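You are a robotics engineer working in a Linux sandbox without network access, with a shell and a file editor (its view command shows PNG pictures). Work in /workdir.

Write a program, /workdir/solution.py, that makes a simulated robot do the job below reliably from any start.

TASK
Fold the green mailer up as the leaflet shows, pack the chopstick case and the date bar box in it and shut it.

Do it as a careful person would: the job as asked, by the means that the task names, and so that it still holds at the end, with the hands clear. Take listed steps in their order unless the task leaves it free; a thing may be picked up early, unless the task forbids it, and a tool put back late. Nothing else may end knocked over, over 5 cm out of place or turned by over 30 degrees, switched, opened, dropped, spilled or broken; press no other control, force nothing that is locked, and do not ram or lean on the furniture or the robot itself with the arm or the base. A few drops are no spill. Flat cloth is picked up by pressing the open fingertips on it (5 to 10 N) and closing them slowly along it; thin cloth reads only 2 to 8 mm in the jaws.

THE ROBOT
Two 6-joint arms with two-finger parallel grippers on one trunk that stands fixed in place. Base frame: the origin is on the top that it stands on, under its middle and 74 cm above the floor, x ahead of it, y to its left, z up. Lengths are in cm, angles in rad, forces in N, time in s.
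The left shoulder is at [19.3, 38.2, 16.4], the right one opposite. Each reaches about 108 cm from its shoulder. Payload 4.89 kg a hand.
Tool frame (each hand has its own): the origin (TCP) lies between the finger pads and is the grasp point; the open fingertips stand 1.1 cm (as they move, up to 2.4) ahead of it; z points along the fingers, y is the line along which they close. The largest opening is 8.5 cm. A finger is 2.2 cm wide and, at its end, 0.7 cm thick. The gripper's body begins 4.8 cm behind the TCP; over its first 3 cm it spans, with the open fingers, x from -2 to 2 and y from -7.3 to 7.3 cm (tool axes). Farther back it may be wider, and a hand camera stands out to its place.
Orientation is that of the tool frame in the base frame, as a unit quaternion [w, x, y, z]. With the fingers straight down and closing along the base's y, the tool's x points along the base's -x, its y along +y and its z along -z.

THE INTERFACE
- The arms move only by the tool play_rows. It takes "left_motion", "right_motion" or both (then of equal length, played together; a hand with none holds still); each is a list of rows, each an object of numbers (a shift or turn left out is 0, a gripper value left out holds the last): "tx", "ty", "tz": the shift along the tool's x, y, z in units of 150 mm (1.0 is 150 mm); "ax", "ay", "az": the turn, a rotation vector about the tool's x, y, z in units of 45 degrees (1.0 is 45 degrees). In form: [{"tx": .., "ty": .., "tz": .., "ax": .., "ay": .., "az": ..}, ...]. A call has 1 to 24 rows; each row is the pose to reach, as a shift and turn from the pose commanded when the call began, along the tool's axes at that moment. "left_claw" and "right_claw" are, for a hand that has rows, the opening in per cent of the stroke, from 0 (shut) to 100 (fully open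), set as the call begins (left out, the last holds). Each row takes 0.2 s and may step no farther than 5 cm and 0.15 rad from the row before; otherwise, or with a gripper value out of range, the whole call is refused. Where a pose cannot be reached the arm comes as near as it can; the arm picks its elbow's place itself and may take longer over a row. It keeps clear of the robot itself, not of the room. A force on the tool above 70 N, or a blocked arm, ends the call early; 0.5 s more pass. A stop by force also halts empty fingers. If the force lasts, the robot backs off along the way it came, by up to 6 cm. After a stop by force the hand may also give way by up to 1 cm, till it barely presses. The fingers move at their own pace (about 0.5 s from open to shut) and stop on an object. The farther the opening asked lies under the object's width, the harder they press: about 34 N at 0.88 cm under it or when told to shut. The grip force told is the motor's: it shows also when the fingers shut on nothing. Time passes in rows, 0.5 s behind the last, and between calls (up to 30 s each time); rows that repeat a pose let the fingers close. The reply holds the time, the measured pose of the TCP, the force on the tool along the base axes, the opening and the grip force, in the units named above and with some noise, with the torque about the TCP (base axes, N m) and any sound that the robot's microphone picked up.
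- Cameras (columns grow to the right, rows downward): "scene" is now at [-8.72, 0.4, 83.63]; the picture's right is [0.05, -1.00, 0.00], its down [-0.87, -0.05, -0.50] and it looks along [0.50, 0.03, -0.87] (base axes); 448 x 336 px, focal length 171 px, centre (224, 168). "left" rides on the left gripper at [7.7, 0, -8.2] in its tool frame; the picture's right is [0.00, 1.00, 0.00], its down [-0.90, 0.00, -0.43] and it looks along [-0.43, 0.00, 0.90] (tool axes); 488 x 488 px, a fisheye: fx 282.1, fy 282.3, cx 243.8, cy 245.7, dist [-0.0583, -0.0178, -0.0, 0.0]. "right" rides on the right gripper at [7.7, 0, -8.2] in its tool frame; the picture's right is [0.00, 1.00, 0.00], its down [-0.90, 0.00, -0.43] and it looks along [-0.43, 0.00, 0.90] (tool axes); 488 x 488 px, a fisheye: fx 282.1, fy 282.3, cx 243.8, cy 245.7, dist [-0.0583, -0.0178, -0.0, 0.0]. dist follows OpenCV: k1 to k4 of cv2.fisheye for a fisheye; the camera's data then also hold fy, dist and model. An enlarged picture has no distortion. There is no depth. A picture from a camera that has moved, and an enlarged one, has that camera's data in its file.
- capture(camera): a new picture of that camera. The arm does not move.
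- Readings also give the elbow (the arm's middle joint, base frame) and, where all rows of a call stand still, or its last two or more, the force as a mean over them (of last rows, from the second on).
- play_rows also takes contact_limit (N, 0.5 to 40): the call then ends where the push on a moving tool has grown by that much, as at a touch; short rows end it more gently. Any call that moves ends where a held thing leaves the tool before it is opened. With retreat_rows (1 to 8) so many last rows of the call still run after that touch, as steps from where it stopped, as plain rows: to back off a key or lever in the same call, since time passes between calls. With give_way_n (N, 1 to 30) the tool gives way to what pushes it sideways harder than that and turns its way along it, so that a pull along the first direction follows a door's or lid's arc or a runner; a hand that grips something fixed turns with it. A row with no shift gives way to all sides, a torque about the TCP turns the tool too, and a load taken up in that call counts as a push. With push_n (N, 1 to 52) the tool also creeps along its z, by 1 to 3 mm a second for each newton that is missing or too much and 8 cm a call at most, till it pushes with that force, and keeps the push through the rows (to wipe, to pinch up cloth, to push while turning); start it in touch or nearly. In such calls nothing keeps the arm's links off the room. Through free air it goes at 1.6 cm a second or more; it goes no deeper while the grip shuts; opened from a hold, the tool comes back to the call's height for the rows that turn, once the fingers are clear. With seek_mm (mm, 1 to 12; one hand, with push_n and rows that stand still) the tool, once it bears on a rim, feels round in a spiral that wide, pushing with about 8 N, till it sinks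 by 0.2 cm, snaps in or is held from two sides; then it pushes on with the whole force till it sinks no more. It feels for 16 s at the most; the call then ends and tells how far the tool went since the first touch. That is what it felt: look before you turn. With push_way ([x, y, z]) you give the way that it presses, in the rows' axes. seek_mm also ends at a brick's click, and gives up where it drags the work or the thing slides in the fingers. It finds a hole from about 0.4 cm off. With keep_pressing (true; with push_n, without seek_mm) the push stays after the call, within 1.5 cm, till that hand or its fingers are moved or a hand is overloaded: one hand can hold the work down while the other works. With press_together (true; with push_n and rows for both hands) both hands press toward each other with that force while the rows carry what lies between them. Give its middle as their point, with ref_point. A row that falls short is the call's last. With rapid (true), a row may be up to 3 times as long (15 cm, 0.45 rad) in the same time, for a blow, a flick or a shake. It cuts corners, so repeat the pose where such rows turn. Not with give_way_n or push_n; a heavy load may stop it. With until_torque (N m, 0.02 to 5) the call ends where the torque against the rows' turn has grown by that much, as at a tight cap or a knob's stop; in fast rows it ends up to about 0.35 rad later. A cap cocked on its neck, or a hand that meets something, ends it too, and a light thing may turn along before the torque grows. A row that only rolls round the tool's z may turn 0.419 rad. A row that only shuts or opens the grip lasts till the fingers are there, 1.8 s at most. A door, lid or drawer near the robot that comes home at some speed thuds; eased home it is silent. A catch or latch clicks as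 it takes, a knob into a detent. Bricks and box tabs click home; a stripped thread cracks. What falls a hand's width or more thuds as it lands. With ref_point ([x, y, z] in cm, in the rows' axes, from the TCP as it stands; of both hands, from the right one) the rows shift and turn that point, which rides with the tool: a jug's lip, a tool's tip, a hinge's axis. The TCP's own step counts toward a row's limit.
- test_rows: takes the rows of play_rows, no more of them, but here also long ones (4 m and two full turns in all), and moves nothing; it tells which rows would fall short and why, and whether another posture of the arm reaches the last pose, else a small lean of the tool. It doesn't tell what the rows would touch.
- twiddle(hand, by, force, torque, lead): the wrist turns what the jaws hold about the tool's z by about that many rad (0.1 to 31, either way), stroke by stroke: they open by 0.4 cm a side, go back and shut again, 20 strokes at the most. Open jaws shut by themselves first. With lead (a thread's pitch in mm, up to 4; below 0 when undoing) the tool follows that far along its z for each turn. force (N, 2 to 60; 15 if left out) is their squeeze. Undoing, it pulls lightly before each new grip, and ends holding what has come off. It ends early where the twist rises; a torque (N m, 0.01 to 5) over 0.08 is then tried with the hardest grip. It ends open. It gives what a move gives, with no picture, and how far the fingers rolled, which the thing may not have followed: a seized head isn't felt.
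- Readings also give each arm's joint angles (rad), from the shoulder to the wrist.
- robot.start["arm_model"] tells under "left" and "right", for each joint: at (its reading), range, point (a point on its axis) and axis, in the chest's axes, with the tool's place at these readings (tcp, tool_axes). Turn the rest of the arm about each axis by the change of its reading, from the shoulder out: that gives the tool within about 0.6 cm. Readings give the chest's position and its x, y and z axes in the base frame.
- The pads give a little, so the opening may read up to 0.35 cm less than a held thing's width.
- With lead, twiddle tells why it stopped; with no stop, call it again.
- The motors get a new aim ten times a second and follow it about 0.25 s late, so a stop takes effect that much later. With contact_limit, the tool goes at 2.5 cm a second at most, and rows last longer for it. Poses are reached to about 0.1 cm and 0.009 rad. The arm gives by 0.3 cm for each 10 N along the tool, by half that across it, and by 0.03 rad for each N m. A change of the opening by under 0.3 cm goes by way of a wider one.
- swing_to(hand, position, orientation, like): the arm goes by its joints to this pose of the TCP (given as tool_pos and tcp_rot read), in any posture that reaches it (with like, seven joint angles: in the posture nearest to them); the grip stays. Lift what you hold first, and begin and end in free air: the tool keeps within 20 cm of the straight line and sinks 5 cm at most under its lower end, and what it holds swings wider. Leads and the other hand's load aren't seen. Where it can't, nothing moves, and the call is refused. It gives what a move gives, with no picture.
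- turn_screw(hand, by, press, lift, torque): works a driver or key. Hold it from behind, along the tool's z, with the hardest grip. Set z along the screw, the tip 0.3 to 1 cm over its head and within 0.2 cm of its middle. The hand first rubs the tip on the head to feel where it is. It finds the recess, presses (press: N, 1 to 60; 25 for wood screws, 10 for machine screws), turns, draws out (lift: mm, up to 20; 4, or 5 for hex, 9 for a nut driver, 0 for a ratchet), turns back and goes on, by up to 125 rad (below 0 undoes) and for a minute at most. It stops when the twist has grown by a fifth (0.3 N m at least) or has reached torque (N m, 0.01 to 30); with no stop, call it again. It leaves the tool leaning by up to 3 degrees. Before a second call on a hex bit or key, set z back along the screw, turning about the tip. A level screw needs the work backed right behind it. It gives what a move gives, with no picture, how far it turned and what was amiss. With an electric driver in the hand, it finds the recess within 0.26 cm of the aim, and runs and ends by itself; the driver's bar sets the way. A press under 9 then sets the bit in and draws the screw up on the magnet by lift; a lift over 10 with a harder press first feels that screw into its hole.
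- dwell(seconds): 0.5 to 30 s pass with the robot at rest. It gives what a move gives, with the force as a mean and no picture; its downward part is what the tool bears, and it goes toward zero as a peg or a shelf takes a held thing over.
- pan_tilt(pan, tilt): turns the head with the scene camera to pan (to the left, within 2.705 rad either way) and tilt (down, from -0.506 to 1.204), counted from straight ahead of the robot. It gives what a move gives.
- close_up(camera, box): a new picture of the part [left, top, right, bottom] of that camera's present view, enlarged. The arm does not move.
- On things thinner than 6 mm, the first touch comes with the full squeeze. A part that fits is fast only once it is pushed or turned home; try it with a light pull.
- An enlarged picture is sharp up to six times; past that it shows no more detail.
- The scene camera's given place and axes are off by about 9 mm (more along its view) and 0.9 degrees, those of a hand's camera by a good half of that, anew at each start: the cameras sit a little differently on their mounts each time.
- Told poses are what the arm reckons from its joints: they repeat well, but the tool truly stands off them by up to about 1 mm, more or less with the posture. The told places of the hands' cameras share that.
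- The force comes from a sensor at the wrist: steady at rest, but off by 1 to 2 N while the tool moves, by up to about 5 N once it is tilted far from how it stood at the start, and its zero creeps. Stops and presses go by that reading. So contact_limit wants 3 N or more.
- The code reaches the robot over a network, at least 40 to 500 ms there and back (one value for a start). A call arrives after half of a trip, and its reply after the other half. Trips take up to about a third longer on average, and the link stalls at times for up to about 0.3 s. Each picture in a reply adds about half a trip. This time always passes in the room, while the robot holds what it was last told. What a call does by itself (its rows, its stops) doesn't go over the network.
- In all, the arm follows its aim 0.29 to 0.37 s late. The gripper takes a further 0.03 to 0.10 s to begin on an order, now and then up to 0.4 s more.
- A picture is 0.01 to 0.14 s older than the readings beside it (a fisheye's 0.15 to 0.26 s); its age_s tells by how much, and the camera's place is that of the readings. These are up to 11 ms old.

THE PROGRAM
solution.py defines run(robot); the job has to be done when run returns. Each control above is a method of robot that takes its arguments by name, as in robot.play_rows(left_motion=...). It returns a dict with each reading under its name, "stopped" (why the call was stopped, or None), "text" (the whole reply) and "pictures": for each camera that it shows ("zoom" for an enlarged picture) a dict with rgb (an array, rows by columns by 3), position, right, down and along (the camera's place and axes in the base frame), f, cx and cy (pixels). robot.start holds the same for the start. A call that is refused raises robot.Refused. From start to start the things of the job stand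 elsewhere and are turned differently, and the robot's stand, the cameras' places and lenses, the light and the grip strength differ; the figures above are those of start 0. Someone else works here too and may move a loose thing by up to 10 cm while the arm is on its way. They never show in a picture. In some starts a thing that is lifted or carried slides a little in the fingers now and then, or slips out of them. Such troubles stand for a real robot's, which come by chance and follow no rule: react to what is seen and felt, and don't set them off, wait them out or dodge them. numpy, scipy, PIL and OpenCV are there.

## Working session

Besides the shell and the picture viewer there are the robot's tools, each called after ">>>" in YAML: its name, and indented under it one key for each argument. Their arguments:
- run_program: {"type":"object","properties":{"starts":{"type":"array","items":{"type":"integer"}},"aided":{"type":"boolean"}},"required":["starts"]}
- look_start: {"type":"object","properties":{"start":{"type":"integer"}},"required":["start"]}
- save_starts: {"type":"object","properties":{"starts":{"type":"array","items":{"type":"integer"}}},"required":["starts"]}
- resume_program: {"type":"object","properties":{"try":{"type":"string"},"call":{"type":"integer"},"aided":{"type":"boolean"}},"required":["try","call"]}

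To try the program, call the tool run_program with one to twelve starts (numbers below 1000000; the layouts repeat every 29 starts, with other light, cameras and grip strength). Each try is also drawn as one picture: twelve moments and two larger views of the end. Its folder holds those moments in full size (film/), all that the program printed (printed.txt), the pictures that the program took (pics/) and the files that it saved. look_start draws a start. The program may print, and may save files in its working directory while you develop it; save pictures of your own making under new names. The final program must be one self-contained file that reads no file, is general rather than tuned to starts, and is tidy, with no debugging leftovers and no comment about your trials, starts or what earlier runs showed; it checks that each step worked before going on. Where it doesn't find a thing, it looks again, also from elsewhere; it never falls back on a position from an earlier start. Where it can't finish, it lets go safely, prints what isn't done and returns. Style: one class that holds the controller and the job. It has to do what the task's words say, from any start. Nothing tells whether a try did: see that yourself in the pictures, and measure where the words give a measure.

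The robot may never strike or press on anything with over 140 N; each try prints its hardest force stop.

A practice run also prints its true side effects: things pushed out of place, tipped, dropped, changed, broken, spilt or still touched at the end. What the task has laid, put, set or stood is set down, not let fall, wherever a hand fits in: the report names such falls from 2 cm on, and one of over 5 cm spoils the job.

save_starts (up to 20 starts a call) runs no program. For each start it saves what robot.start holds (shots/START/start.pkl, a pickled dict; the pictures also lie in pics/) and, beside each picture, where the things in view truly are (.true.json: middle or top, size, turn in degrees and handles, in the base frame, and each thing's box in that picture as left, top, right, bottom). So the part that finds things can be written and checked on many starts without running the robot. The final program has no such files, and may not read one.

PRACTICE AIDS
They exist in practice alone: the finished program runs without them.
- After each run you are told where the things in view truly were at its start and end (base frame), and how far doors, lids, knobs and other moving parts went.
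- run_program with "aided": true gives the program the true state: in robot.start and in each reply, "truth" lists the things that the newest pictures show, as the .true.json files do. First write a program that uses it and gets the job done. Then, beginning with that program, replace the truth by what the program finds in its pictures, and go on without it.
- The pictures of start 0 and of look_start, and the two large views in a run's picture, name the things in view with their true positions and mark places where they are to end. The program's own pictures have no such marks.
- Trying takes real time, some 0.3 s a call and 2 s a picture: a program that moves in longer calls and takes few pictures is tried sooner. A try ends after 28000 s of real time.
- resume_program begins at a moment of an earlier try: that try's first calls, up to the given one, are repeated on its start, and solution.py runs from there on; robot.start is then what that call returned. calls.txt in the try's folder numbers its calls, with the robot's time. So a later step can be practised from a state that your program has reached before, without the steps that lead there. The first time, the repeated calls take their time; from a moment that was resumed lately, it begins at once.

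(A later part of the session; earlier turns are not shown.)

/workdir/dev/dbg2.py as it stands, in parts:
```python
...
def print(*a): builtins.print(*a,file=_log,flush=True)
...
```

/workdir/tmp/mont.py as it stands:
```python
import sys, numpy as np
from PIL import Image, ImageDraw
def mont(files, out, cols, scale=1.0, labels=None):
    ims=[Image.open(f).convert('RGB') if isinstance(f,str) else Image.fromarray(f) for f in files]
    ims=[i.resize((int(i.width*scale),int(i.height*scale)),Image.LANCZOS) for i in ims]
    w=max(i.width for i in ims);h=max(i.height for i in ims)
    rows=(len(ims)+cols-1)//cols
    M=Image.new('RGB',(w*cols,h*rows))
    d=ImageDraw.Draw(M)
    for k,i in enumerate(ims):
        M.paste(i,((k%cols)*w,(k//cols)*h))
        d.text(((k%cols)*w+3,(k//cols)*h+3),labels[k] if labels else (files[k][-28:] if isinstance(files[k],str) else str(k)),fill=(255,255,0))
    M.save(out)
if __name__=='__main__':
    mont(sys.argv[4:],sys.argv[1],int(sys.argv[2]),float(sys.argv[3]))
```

```bash
cd /workdir && python3 - <<'E'
import glob,sys,numpy as np
sys.path.insert(0,'tmp')
from mont import mont
from PIL import Image
fs=sorted(glob.glob('runs/055_*/film.png'))
print(Image.open(fs[0]).size)
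ims=[np.array(Image.open(f).convert('RGB').crop((960,400,1280,600))) for f in fs]
mont(ims,'tmp/m2.png',4,1.2,[f.split('/')[1] for f in fs])
E
wc -l solution.py; grep -n "cut short" solution.py; ls runs/055_start1032/pics | grep png | tr '\n' ' '; echo; ls runs/055_start1051/pics | grep png | tr '\n' ' '
```

```text
(1280, 1000)
1352 solution.py
391:        self.must(self.play({hand: list(poses)}, width), "a move of the %s hand was cut short" % hand)
394:        self.must(self.play(paths, width), "a move of both hands was cut short")
000_left.png 000_right.png 000_scene.png 005_left.png 006_right.png 010_left.png 011_right.png 014_left.png 015_right.png 016_scene.png 017_zoom.png 020_scene.png 021_left.png 022_right.png 027_left.png 038_scene.png 039_left.png 040_right.png 045_scene.png 046_left.png 047_right.png 065_scene.png 066_left.png 067_right.png 073_right.png 084_scene.png 085_left.png 086_right.png 092_zoom.png 093_left.png 094_right.png 097_zoom.png 100_zoom.png 101_right.png 115_zoom.png 116_left.png 117_right.png 121_zoom.png 126_zoom.png 127_right.png 186_zoom.png 187_left.png 188_right.png 190_zoom.png 208_zoom.png 209_left.png 210_right.png 212_zoom.png 230_zoom.png 231_left.png 233_right.png 235_zoom.png 262_zoom.png 263_left.png 264_right.png 266_zoom.png 318_zoom.png 319_left.png 320_right.png 322_zoom.png 352_zoom.png 353_left.png 354_right.png 356_zoom.png 386_zoom.png 387_left.png 388_right.png 391_scene.png 392_left.png 393_right.png 397_left.png 404_zoom.png 409_left.png 419_zoom.png 420_left.png 421_right.png 423_scene.png 424_left.png 425_right.png 429_right.png 435_zoom.png 442_right.png 447_zoom.png 448_left.png 449_right.png 451_zoom.png 472_zoom.png 473_left.png 474_right.png 477_zoom.png 496_zoom.png 497_left.png 498_right.png 500_zoom.png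 519_zoom.png 520_left.png 521_right.png 
000_left.png 000_right.png 000_scene.png 005_left.png 006_right.png 010_left.png 011_right.png 014_left.png 015_right.png 016_scene.png 017_zoom.png 020_scene.png 021_left.png 022_right.png 036_scene.png 037_left.png 038_right.png 045_left.png 056_scene.png 057_left.png 058_right.png 063_scene.png 064_left.png 065_right.png 072_right.png 084_scene.png 085_left.png 086_right.png 092_zoom.png 093_left.png 094_right.png 097_zoom.png 100_zoom.png 101_right.png 158_zoom.png 159_left.png 160_right.png 162_zoom.png 181_zoom.png 182_left.png 183_right.png 185_zoom.png 202_zoom.png 203_left.png 204_right.png 206_zoom.png 234_zoom.png 235_left.png 236_right.png 238_zoom.png 271_zoom.png 272_left.png 273_right.png 276_zoom.png 300_zoom.png 301_left.png 302_right.png 307_zoom.png 325_zoom.png 326_left.png 327_right.png 329_zoom.png 356_zoom.png 357_left.png 358_right.png 361_scene.png 362_left.png 363_right.png 367_left.png 373_zoom.png 378_left.png 388_zoom.png 389_left.png 390_right.png 392_scene.png 393_left.png 394_right.png 398_right.png 401_scene.png 402_left.png 403_right.png 408_right.png 417_scene.png 418_left.png 419_right.png 423_right.png 429_zoom.png 434_right.png 438_zoom.png 439_left.png 441_right.png 443_zoom.png 464_zoom.png 465_left.png 466_right.png 469_zoom.png 488_zoom.png 489_left.png 490_right.png 492_zoom.png 511_zoom.png 512_left.png 513_right.png 
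```

View /workdir/tmp/m2.png

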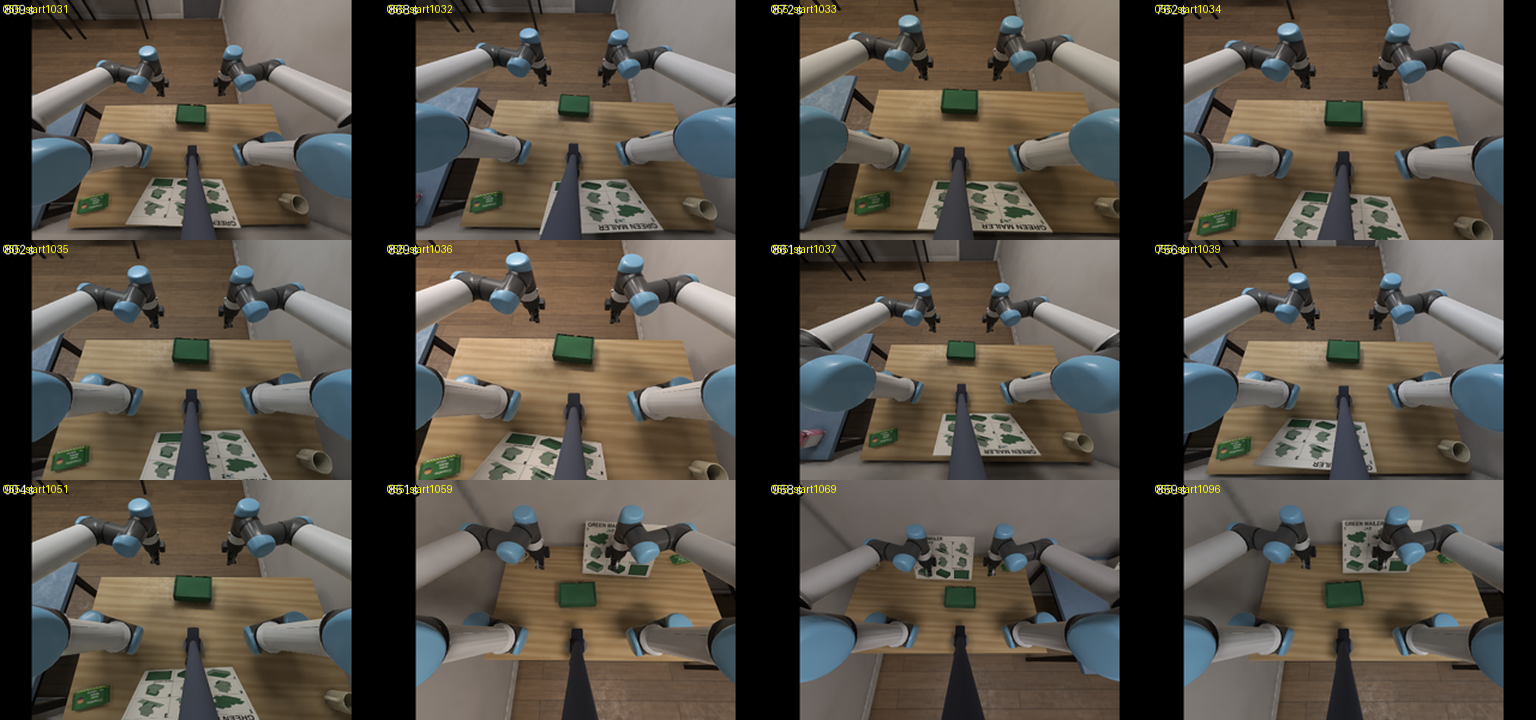

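```bash
cd /workdir && sed -n 1,520p solution.py
```

```text
"""Fold the green mailer, pack the chopstick case and the date bar box in it, and shut it.

Lengths are in cm. The mailer's own frame has u along its length, v toward its lid and z up from the table;
a side is +1 or -1 along u. That frame may be flipped along u, which mirrors the whole job and swaps the hands.
Creases are named by the panel that they carry, and their angles are in degrees.
"""
from functools import partial
from types import SimpleNamespace

import cv2
import numpy as np
from scipy.ndimage import map_coordinates
from scipy.optimize import least_squares
from scipy.spatial.transform import Rotation

HANDS = ("left", "right")
U, V, UP = np.eye(3)
DOWN = -UP
PLACE = ("x", "y", "yaw")

STROKE = 8.5
SHUT_TIP = (0.0, 0.0, 2.4)
GIVE = 0.035  # cm that the arm yields for each newton
CLEAR_OF_FOOT = 34.0  # a hand in transit keeps so far from its arm's foot
ELBOW_BACK = -21.0  # the elbows stay ahead of this, clear of the wall behind
SIDE_ROOM = 60.0  # and the wrists within this to either side
ROLL_RANGE = 2.92

CARD = 0.3
HALF_U, HALF_V, WALL, LID = 10.33, 6.4, 6.7, 12.5
LOOKOUTS = (((40, 35, 24), (-0.5, 0.12, -0.87)),  # where the left hand looks for the items from, and its fingers' way
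            ((38, 22, 24), (-0.5, 0, -0.87)),
            ((40, 38, 26), (-0.4, 0.45, -0.8)))
PACK_LEAN = 25
FLAP_REST = 54  # the creased flap springs back to this angle

Trouble = RuntimeError


# ---- geometry

def unit(v):
    v = np.asarray(v, float)
    return v / np.linalg.norm(v)


def spin(axis, degrees):
    return cv2.Rodrigues(unit(axis) * np.radians(degrees))[0]


def rotvec(R):
    return Rotation.from_matrix(R).as_rotvec()


def sin(degrees):
    return np.sin(np.radians(degrees))


def cos(degrees):
    return np.cos(np.radians(degrees))


def wrap(degrees, period=360):
    return (degrees + period / 2) % period - period / 2


def sweep(a, b, step):
    return np.linspace(a, b, int(np.ceil(abs(b - a) / step)) + 1)


def axes(z, x):
    """Tool axes with the fingers along z and the camera's side as near to x as can be."""
    z = unit(z)
    x = unit(np.asarray(x, float) - z * np.dot(x, z))
    return np.column_stack([x, np.cross(z, x), z])


def leaning(u, v, camera):
    """Tool axes with the wrist leaning by these degrees toward u and v."""
    return axes([-sin(u) / cos(u), -sin(v) / cos(v), -1], camera)


def tip(width):
    """The point between the fingertips at this opening, in the tool's frame."""
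    return np.array([0, 0, 1.1 + 0.94 * (np.sqrt(5.706 ** 2 - (width / 2 - 0.51) ** 2) - 4.3)])


def shifted(pose, by):
    return pose[0] + by, pose[1]


def line(a, b, step=4.8, turn=0.14, long_way=False):
    """Poses from a (left out) to b; the tool may roll the long way round its own z."""
    tilt = np.cross(a[1][:, 2], b[1][:, 2])
    size = np.arctan2(np.linalg.norm(tilt), a[1][:, 2] @ b[1][:, 2])
    tilt = tilt / (np.linalg.norm(tilt) + 1e-12) * size
    rest = (cv2.Rodrigues(tilt)[0] @ a[1]).T @ b[1]
    roll = np.arctan2(rest[1, 0], rest[0, 0])
    if long_way:
        roll -= 2 * np.pi * np.sign(roll)
    n = int(max(1, np.ceil(max(np.linalg.norm(b[0] - a[0]) / step, np.hypot(size, roll) / turn) - 1e-6)))
    return [(a[0] + (b[0] - a[0]) * t, cv2.Rodrigues(tilt * t)[0] @ a[1] @ cv2.Rodrigues(UP * roll * t)[0])
            for t in np.arange(1, n + 1) / n]


# ---- the things: hinged plates of one colour

def mirrored(half):
    return half + [(-u, v) for u, v in half[::-1]]


def make_thing(name, colour, thickness, panels, **more):
    """panels: name -> (parent, a point of its crease, the crease's axis, its outline when flat), parents first."""
    rims = {}
    for key, (_, _, _, outline) in panels.items():
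        corners = np.array(outline, float)
        rims[key] = np.vstack([np.linspace(a, b, int(np.linalg.norm(b - a) / 0.8) + 2)[:-1]
                               for a, b in zip(corners, np.roll(corners, -1, 0))])
    state = {**dict.fromkeys([*PLACE, "z", *panels], 0.0), "flip": 1.0}
    return SimpleNamespace(name=name, colour=colour, thickness=thickness, panels=panels, rims=rims, state=state, **more)


def make_item(name, colour, length, width, height):
    body = None, (0, 0), U, mirrored([(length / 2, -width / 2), (length / 2, width / 2)])
    return make_thing(name, colour, height, {"body": body}, length=length, width=width, side=0)


def make_mailer():
    panels = {
        "base": (None, (0, 0), U, mirrored([(10.33, -6.4), (10.33, 6.4)])),
        "front": ("base", (0, -6.4), -U, mirrored([(0.01, -12.1), (0.8, -12.45), (1.1, -13.1), (10, -13.1), (10, -6.4)])),
        "back": ("base", (0, 6.4), U, mirrored([(10, 6.4), (10, 13.1)])),
        "lid": ("back", (0, 13.1), U, mirrored([(9.2, 13.1), (9.2, 25.6)])),
        "flap": ("lid", (0, 25.6), U, mirrored([(8.7, 25.6), (8.7, 29.8), (8.1, 31.1), (6.7, 31.7)]))}
    ear = [(10, 6.75), (15.95, 6.75), (15.95, 11.4), (13.5, 12.7), (10, 12.95)]
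    wing = [(9.2, 13.35), (11.2, 14.25), (12.6, 15.45), (13.9, 17.1), (14.9, 18.8), (14.9, 23), (9.2, 25)]
    for side in (1, -1):
        for name, parent, outline in (
                ("front ear", "front", [(u, -v) for u, v in ear]),
                ("back ear", "back", ear),
                ("wing", "lid", wing),
                ("outer", "base", [(10.33, -6.55), (17.03, -6.55), (17.03, 6.55), (10.33, 6.55)]),
                ("top", ("outer", side), [(17.03, -6.1), (17.72, -6.1), (17.72, 6.1), (17.03, 6.1)]),
                ("inner", ("top", side), [(17.72, -6.1), (24.27, -5.85), (24.27, 5.85), (17.72, 6.1)])):
            panels[name, side] = parent, (outline[0][0] * side, 0), -V * side, [(u * side, v) for u, v in outline]
    return make_thing("the mailer", "green", CARD, panels)


def frame_of(state):
    return spin(UP, state["yaw"]) * [state["flip"], 1, 1]


def plates(thing, state, marks=None):
    """Each plate's rim (or other marks on it), on its lower and on its upper face, in the base frame."""
    frames, faces = {None: (frame_of(state), np.array([state["x"], state["y"], state["z"]]))}, []
    for name, (parent, crease, axis, _) in thing.panels.items():
        (R, t), turn = frames[parent], spin(axis, state[name])
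        crease = np.array([*crease, thing.thickness / 2])
        R, t = frames[name] = R @ turn, t + R @ (crease - turn @ crease)
        lower = (marks or thing.rims)[name] @ R[:, :2].T + t
        faces.append(np.array([lower, lower + R[:, 2] * thing.thickness]))
    return faces


def points_of(thing):
    return np.hstack(plates(thing, thing.state))[1]


# ---- pictures

def project(view, points, mounts):
    """Pixels of points; mounts tells how far each camera is shifted and turned from its told place."""
    fix = np.array([mounts[view["camera"], k] for k in range(6)])
    seen = (points - view["position"]) @ np.array([view["right"], view["down"], view["along"]]).T
    x, y, z = np.moveaxis((seen - fix[:3]) @ cv2.Rodrigues(np.radians(fix[3:]))[0], -1, 0)
    if view.get("model") == "fisheye":
        radius = np.hypot(x, y) + 1e-9
        angle = np.minimum(np.arctan2(radius, z), 1.4)
        scale = angle * np.polyval([*view["dist"][::-1], 1], angle ** 2) / radius
    else:
        scale = 1 / np.maximum(z, 1.0)
    return np.stack([view["f"] * x * scale + view["cx"], view.get("fy", view["f"]) * y * scale + view["cy"]], -1) - 0.5


def shades(view, colour):
    """How much each pixel has of a thing's colour, and of the ground behind that thing, from 0 to 1."""
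    if "shades" not in view:
        r, g, b = np.moveaxis(cv2.GaussianBlur(np.float32(view["rgb"]), (0, 0), 0.7), -1, 0)
        cool, warm = (g - r) / (g + r + 12), (g - b) / (g + b + 12)
        light = np.percentile(g, 85)
        view["shades"] = {name: np.float32(np.clip(value, 0, 1)) for name, value in (
            ("green", (cool + 0.01) / 0.11 * (warm > 0.01) * (g > 0.05 * light)),
            ("red", (-cool - 0.17) / 0.14 * (warm < 0.3)),
            ("yellow", (warm - 0.24) / 0.11 * (cool > -0.22) * (cool < 0.03)),
            ("wood", (cool < -0.025) & (cool > -0.2) & (warm > 0.04) & (warm < 0.3) & (g > 0.3 * light)))}
    own, wood, green = (view["shades"][name] for name in (colour, "wood", "green"))
    return own, wood if colour == "green" else np.maximum(wood, green)


def pick(image, pixels):
    return map_coordinates(image, [pixels[..., 1], pixels[..., 0]], order=1)


def silhouette(view, outlines, fine=1):
    """The mask of plates whose rims lie at these pixels, so many times finer than the picture."""
    mask = np.zeros(np.array(view["rgb"].shape[:2]) * fine, np.uint8)
    for pixels in outlines:
        lower, upper = np.int32((np.clip(pixels, -3000, 3000) * fine + (fine - 1) / 2) * 16)
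        for polygon in (lower, upper, *np.stack([lower, upper, np.roll(upper, 1, 0), np.roll(lower, 1, 0)], 1)):
            cv2.fillPoly(mask, [polygon], 1, shift=4)
    return mask


def outline_marks(view, faces, mounts):
    """The rim points that lie on the thing's outline in a picture: their numbers, pixels and outward ways."""
    outlines = [project(view, face, mounts) for face in faces]
    mask, normals = silhouette(view, outlines, 3), []
    for pixels in outlines:
        ahead = np.roll(pixels, -1, 1) - pixels
        ahead /= np.linalg.norm(ahead, axis=2, keepdims=True) + 1e-9
        straight = (ahead * np.roll(ahead, 1, 1)).sum(2, keepdims=True) > 0.95
        normals.append(ahead[..., ::-1] * [1, -1] * straight)
    spots, normals = np.hstack(outlines).reshape(-1, 2), np.hstack(normals).reshape(-1, 2)
    free = [np.all([pick(mask, 3 * (spots + way * d * normals) + 1) == 0 for d in (0.9, 2.5, 4)], 0) for way in (1, -1)]
    inside = np.all((spots > 4) & (spots < np.array(view["rgb"].shape[1::-1]) - 5), 1)
    which = np.flatnonzero((free[0] != free[1]) & inside)
    return which, spots[which], (normals * np.where(free[0], 1, -1)[:, None])[which]


def find_edges(view, colour, spots, normals, reach):
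    """Along each normal: whether the colour gives way to the ground, where, and whether the picture denies it."""
    steps = np.arange(-reach - 3, reach + 4)
    own, ground = (pick(image, spots[:, None] + steps[:, None] * normals[:, None]) for image in shades(view, colour))
    drop = np.minimum(own[:, 1:-5] - own[:, 5:-1], np.maximum(ground[:, 5:-1], ground[:, 6:]))
    drop *= (own[:, 2:-4] >= 0.5) & (own[:, 3:-3] < 0.5)
    best = np.argmax(np.minimum(drop, 0.6) - 0.2 * abs(steps[3:-3]) / reach, 1)
    rows = np.arange(len(spots))
    inner, outer = own[rows, best + 2], own[rows, best + 3]
    offsets = steps[best + 2] + (inner - 0.5) / np.maximum(inner - outer, 1e-3)
    found = drop[rows, best] > 0.5
    denied = ~found & ((own.min(1) > 0.5) | (ground.min(1) > 0.5))
    return found, spots + offsets[:, None] * normals, denied


class Job:
    def __init__(self, robot):
        self.robot = robot
        self.reply = robot.start
        self.model = robot.start["arm_model"]
        self.chest = np.array(robot.start["chest position"], float)
        self.aim = {hand: self.pose(hand) for hand in HANDS}
        self.held = {}  # hand: what is in its jaws, their opening, and the height that it was taken at
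        self.heard = ""
        self.mounts = {(camera, k): 0.0 for camera in ("scene", *HANDS) for k in range(6)}
        self.head = robot.start["pictures"]["scene"]
        self.mailer = make_mailer()
        self.folds = self.mailer.state
        self.bar = make_item("the date bar box", "yellow", 10.5, 4.6, 2.0)
        self.case = make_item("the chopstick case", "red", 14.0, 3.4, 1.9)
        self.far_edge = None
        self.bench = {}  # where the mailer lies for each stage of the work

    @staticmethod
    def must(done, what):
        if not done:
            raise Trouble(what)

    # ---- the arms

    def pose(self, hand):
        w, x, y, z = self.reply[hand + "_tcp_rot"]
        return np.array(self.reply[hand + "_tool_pos"], float), Rotation.from_quat([x, y, z, w]).as_matrix()

    def opening(self, hand):
        return self.reply[hand + "_gripper_width"]

    def foot(self, hand):
        return np.array([*(self.chest + self.model[hand]["point"][0])[:2], 0.0])

    def forward(self, hand, joints):
        """The TCP's pose, and each joint's point and axis, at these joint angles."""
        arm = self.model[hand]
        R, t, points, ways = np.eye(3), self.chest, [], []
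        for angle, at, point, axis in zip(joints, arm["at"], np.array(arm["point"]), np.array(arm["axis"])):
            points.append(R @ point + t)
            ways.append(R @ axis)
            turn = cv2.Rodrigues(axis * (angle - at))[0]
            R, t = R @ turn, t + R @ (point - turn @ point)
        return R @ arm["tcp"] + t, R @ np.array(arm["tool_axes"]).T, np.array(points), np.array(ways)

    def follow(self, hand, poses, joints=None):
        """The joint angles at each of these poses in turn."""
        joints = np.array(self.reply[hand + "_joint angles"] if joints is None else joints, float)
        track = []
        for goal, turned in poses:
            for _ in range(12):
                p, R, points, ways = self.forward(hand, joints)
                miss = np.r_[goal - p, 30 * rotvec(turned @ R.T)]
                if np.linalg.norm(miss) < 0.05:
                    break
                J = np.hstack([np.cross(ways, p - points), 30 * ways]).T
                joints = joints + np.clip(J.T @ np.linalg.solve(J @ J.T + 0.3 * np.eye(6), miss), -0.4, 0.4)
            track.append(joints)
        return track

    def route(self, hand, stops, step=4.8):
        """Poses from the hand's aim through these stops, rolling the way that the wrist's range allows."""
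        path, last, joints = [], self.aim[hand], None
        for stop in stops:
            options = []
            for long_way in (False, True):
                leg = line(last, stop, step, long_way=long_way)
                options.append((leg, self.follow(hand, leg, joints)[-1]))
                if abs(options[0][1][6]) < ROLL_RANGE + 0.05:
                    break
            leg, joints = min(options, key=lambda option: abs(option[1][6]))
            path, last = path + leg, stop
        return path

    def over(self, hand, stops, height):
        """Poses that go up to a height, round the arm's own foot, down to the first stop and on through the rest."""
        ends = [(np.r_[p[:2], max(p[2], height)], R) for p, R in (self.aim[hand], stops[0])]
        rise = line(self.aim[hand], ends[0])
        across, foot = self.route(hand, ends)[len(rise):], self.foot(hand)
        radii = [np.linalg.norm((p - foot)[:2]) for p, _ in ends]
        for k, (p, R) in enumerate(across):
            out = (p - foot) * [1, 1, 0]
            least = min(np.interp(k + 1, [0, len(across)], radii), CLEAR_OF_FOOT)
            across[k] = p + unit(out) * max(least - np.linalg.norm(out), 0), R
        path = (rise if ends[0][0][2] > self.aim[hand][0][2] else []) + across
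        for stop in stops:
            if np.linalg.norm(stop[0] - path[-1][0]) > 1e-6 or not np.allclose(stop[1], path[-1][1]):
                path += line(path[-1], stop)
        return path

    def rows(self, hand, poses):
        p0, R0 = self.aim[hand]
        keys = ("tx", "ty", "tz", "ax", "ay", "az")
        return [dict(zip(keys, map(float, np.r_[R0.T @ (p - p0) / 15, rotvec(R0.T @ R) / (np.pi / 4)]))) for p, R in poses]

    def take_reply(self, reply):
        self.reply = reply
        self.heard += str(reply.get("heard", ""))

    def note_load(self, hand, what, width):
        """Make sure that the shut jaws hold something this thick, and watch it from now on."""
        self.must(abs(self.opening(hand) - width) < min(0.5 * width + 0.05, 0.45), what + " is not in the jaws")
        self.held[hand] = what, self.opening(hand), self.aim[hand][0][2]

    def check_loads(self):
        for hand, (what, width, _) in list(self.held.items()):
            if self.opening(hand) < width - min(width / 2, 0.45):
                del self.held[hand]
                raise Trouble(what + " has slipped out of the jaws")

    def play(self, paths, width=None, **options):
        """Play paths (hand: poses) together. False if a stop or the arm's reach ended them."""
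        todo = {}
        for hand, path in paths.items():
            todo[hand] = [row for a, b in zip([self.aim[hand], *path], path) for row in line(a, b, 4.95, 0.148)]
        count = max(map(len, todo.values()))
        todo = {hand: path + path[-1:] * (count - len(path)) for hand, path in todo.items()}
        claws = {} if width is None else {hand + "_claw": float(np.clip(100 * width / STROKE, 0, 100)) for hand in paths}
        self.held = {hand: load for hand, load in self.held.items() if hand not in paths or (width or 0) < load[1]}
        while count:
            n = min(count, 20 if count > 24 else 24)
            while any(np.linalg.norm(rotvec(self.aim[h][1].T @ R)) > 2.9 for h in todo for _, R in todo[h][:n]):
                n -= 1
            motions = {hand + "_motion": self.rows(hand, path[:n]) for hand, path in todo.items()}
            self.take_reply(self.robot.play_rows(**motions, **claws, **options))
            stopped, meant = self.reply["stopped"], dict(self.aim)
            short = [hand for hand in todo if any(key.startswith(hand + " hand out of reach") for key in self.reply)]
            for hand in HANDS:
                if stopped or hand in short:
                    self.aim[hand] = self.pose(hand)
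                elif hand in todo:
                    self.aim[hand] = todo[hand][n - 1]
            self.check_loads()
            if stopped and "left the tool" in stopped:
                rest = {hand: [pose] for hand, pose in meant.items()}
                for hand, path in todo.items():
                    done = np.argmin([np.linalg.norm(p - self.aim[hand][0]) for p, _ in path[:n]])
                    rest[hand] = path[min(done + 1, count - 1):]
                return self.play(rest, **options)
            if stopped or short:
                return False
            todo, count, claws = {hand: path[n:] for hand, path in todo.items()}, count - n, {}
        return True

    def go(self, hand, poses, width=None):
        self.must(self.play({hand: list(poses)}, width), "a move of the %s hand was cut short" % hand)

    def go_both(self, paths, width=None):
        self.must(self.play(paths, width), "a move of both hands was cut short")

    def grip(self, hand, width):
        self.go(hand, [self.aim[hand]] * 3, width)

    def pinch(self, hand, what, width=CARD):
        self.grip(hand, 0)
        self.note_load(hand, what, width)

    def reach(self, hand, pose, height=14.0, width=None, loose=False):
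        """Go to a pose by way of a height, and make up for what the arm then stands off its aim.

        If the mailer lies loose, see from that height that it is still in its place.
        """
        if loose:
            self.go(hand, self.over(hand, [shifted(pose, UP * max(height - pose[0][2], 0))], height), width)
            self.glance()
        near = shifted(pose, UP * np.clip(min(height, 10.5) - pose[0][2], 0, None))
        self.go(hand, self.over(hand, [near], height) + line(near, pose, 1.3), width)
        p, R = self.pose(hand)
        self.must(np.linalg.norm(p - pose[0]) < 0.8, "the %s hand has met something" % hand)
        if np.linalg.norm(p - pose[0]) > 0.12 or np.linalg.norm(rotvec(R.T @ pose[1])) > 0.012:
            self.aim[hand] = p, R
            self.go(hand, [pose])

    def let_go(self, hand, width=2.5, way=9.0):
        """Ease off, open the jaws and draw the fingers straight back."""
        pose = self.pose(hand)
        self.go(hand, [pose])
        self.go(hand, [shifted(pose, -pose[1][:, 2] * d) for d in (0, 0, 0.5, 1.5, 4, way)], width)

    def clear(self):
        """After a mishap: lower what is held, let go of it, and take both hands up and away."""
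        loads, self.held = self.held, {}
        for hand, (_, _, height) in loads.items():
            p, R = self.pose(hand)
            self.play({hand: [(np.r_[p[:2], min(p[2], height)], R)]}, contact_limit=5)
        for hand in HANDS:
            pose = self.pose(hand)
            self.play({hand: [pose]})
            back = [shifted(pose, -pose[1][:, 2] * d * (pose[0][2] < 23)) for d in (0, 0, 1, 4, 7)]
            away = np.maximum(back[-1][0] + (5, 3 * np.sign(self.foot(hand)[1]), 0), (30, -np.inf, 26))
            self.play({hand: back + [(away, pose[1])]}, self.opening(hand) + 1.5)
        for hand in HANDS:
            self.play({hand: self.over(hand, [self.station(hand, (38, 22, 28), DOWN, V)], 28)}, 0)

    def wait(self, seconds):
        self.take_reply(self.robot.dwell(seconds=seconds))

    def within_reach(self, hand, path):
        """Whether the arm can follow these poses, clear of itself, the mailer and the wall behind."""
        card = points_of(self.mailer)
        card = card[card[:, 2] > 1.0]
        for (p, R), joints in zip(path, self.follow(hand, path)):
            links = self.forward(hand, joints)[2]
            if links[3, 0] < ELBOW_BACK or abs(links[:, 1]).max() > max(SIDE_ROOM, abs(p[1]) + 10) or abs(joints[6]) > ROLL_RANGE + 0.08:
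                return False
            for centre, radius in (((0, 0, -1), 4.5), ((0, 0, -7), 7.5), ((7, 0, -9), 4.5), ((0, 0, -15), 6), ((0, 0, -24), 8)):
                if np.any(np.linalg.norm(card - p - R @ centre, axis=1) < radius):
                    return False
        picks = np.unique(np.linspace(0, len(path) - 1, 24).round().astype(int))
        text = self.robot.test_rows(**{hand + "_motion": self.rows(hand, [path[k] for k in picks])})["text"]
        return "fall short" not in text

    # ---- the mailer's frame

    @property
    def frame(self):
        return frame_of(self.folds)

    def at(self, point):
        return np.array([self.folds["x"], self.folds["y"], 0.0]) + self.frame @ np.asarray(point, float)

    def local(self, points):
        return (points - self.at((0, 0, 0))) @ self.frame

    def tool(self, point, R, part=SHUT_TIP):
        """The TCP's pose that puts this part of the tool on a point, all in the mailer's frame."""
        R = self.frame @ R
        return self.at(point) - R @ np.asarray(part, float), R * [1, self.folds["flip"], 1]

    def push(self, hand):
        return self.frame.T @ self.reply[hand + "_contact_force"]

    def hand(self, side):
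        """The hand that works on this side of the mailer when it is on the bench."""
        return HANDS[int(side * self.folds["flip"] < 0)]

    @staticmethod
    def station(hand, point, fingers, camera):
        """A pose of the left hand in the base frame, or its mirror image for the right hand."""
        mirror = np.array([1, 1 if hand == "left" else -1, 1.0])
        return point * mirror, axes(fingers * mirror, camera * mirror)

    def spread(self, point, fingers, camera):
        self.go_both({hand: self.over(hand, [self.station(hand, point, fingers, camera)], point[2]) for hand in HANDS}, 0)

    def park(self, *sides):
        """Take hands to where they are out of the way and their cameras see the mailer."""
        for hand in map(self.hand, sides):
            if hand in self.held:
                self.let_go(hand, 3.5)
            pose = shifted(self.station(hand, (self.bench["walls"][0] + 8, 18, 19), DOWN, V), V * np.clip(self.folds["y"], -12, 12))
            if np.linalg.norm(pose[0] - self.aim[hand][0]) > 1.5:
                self.go(hand, self.over(hand, [pose], 14), 0)

    # ---- seeing

    def snap(self, camera):
        reply = self.robot.capture(camera=camera)
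        return self.as_view(reply["pictures"][camera], camera)

    @staticmethod
    def as_view(picture, camera):
        return {**picture, "position": np.array(picture["position"], float), "camera": camera}

    def zoom(self, thing, margin=7):
        """An enlarged picture of a thing from the head."""
        points = np.vstack([points_of(thing) + [margin * a, margin * b, 0] for a in (1, -1) for b in (1, -1)])
        pixels = project(self.head, points, self.mounts)
        size = np.array(self.head["rgb"].shape[1::-1])
        box = np.r_[np.clip(pixels.min(0), 0, size - 40), np.clip(pixels.max(0), 40, size)]
        reply = self.robot.close_up(camera="scene", box=[int(value) for value in box])
        return self.as_view(reply["pictures"]["zoom"], "scene")

    def search(self, thing, views, xs, ys, yaws):
        """Put a thing where it best covers its colour; how much of it the pictures show there, added up."""
```

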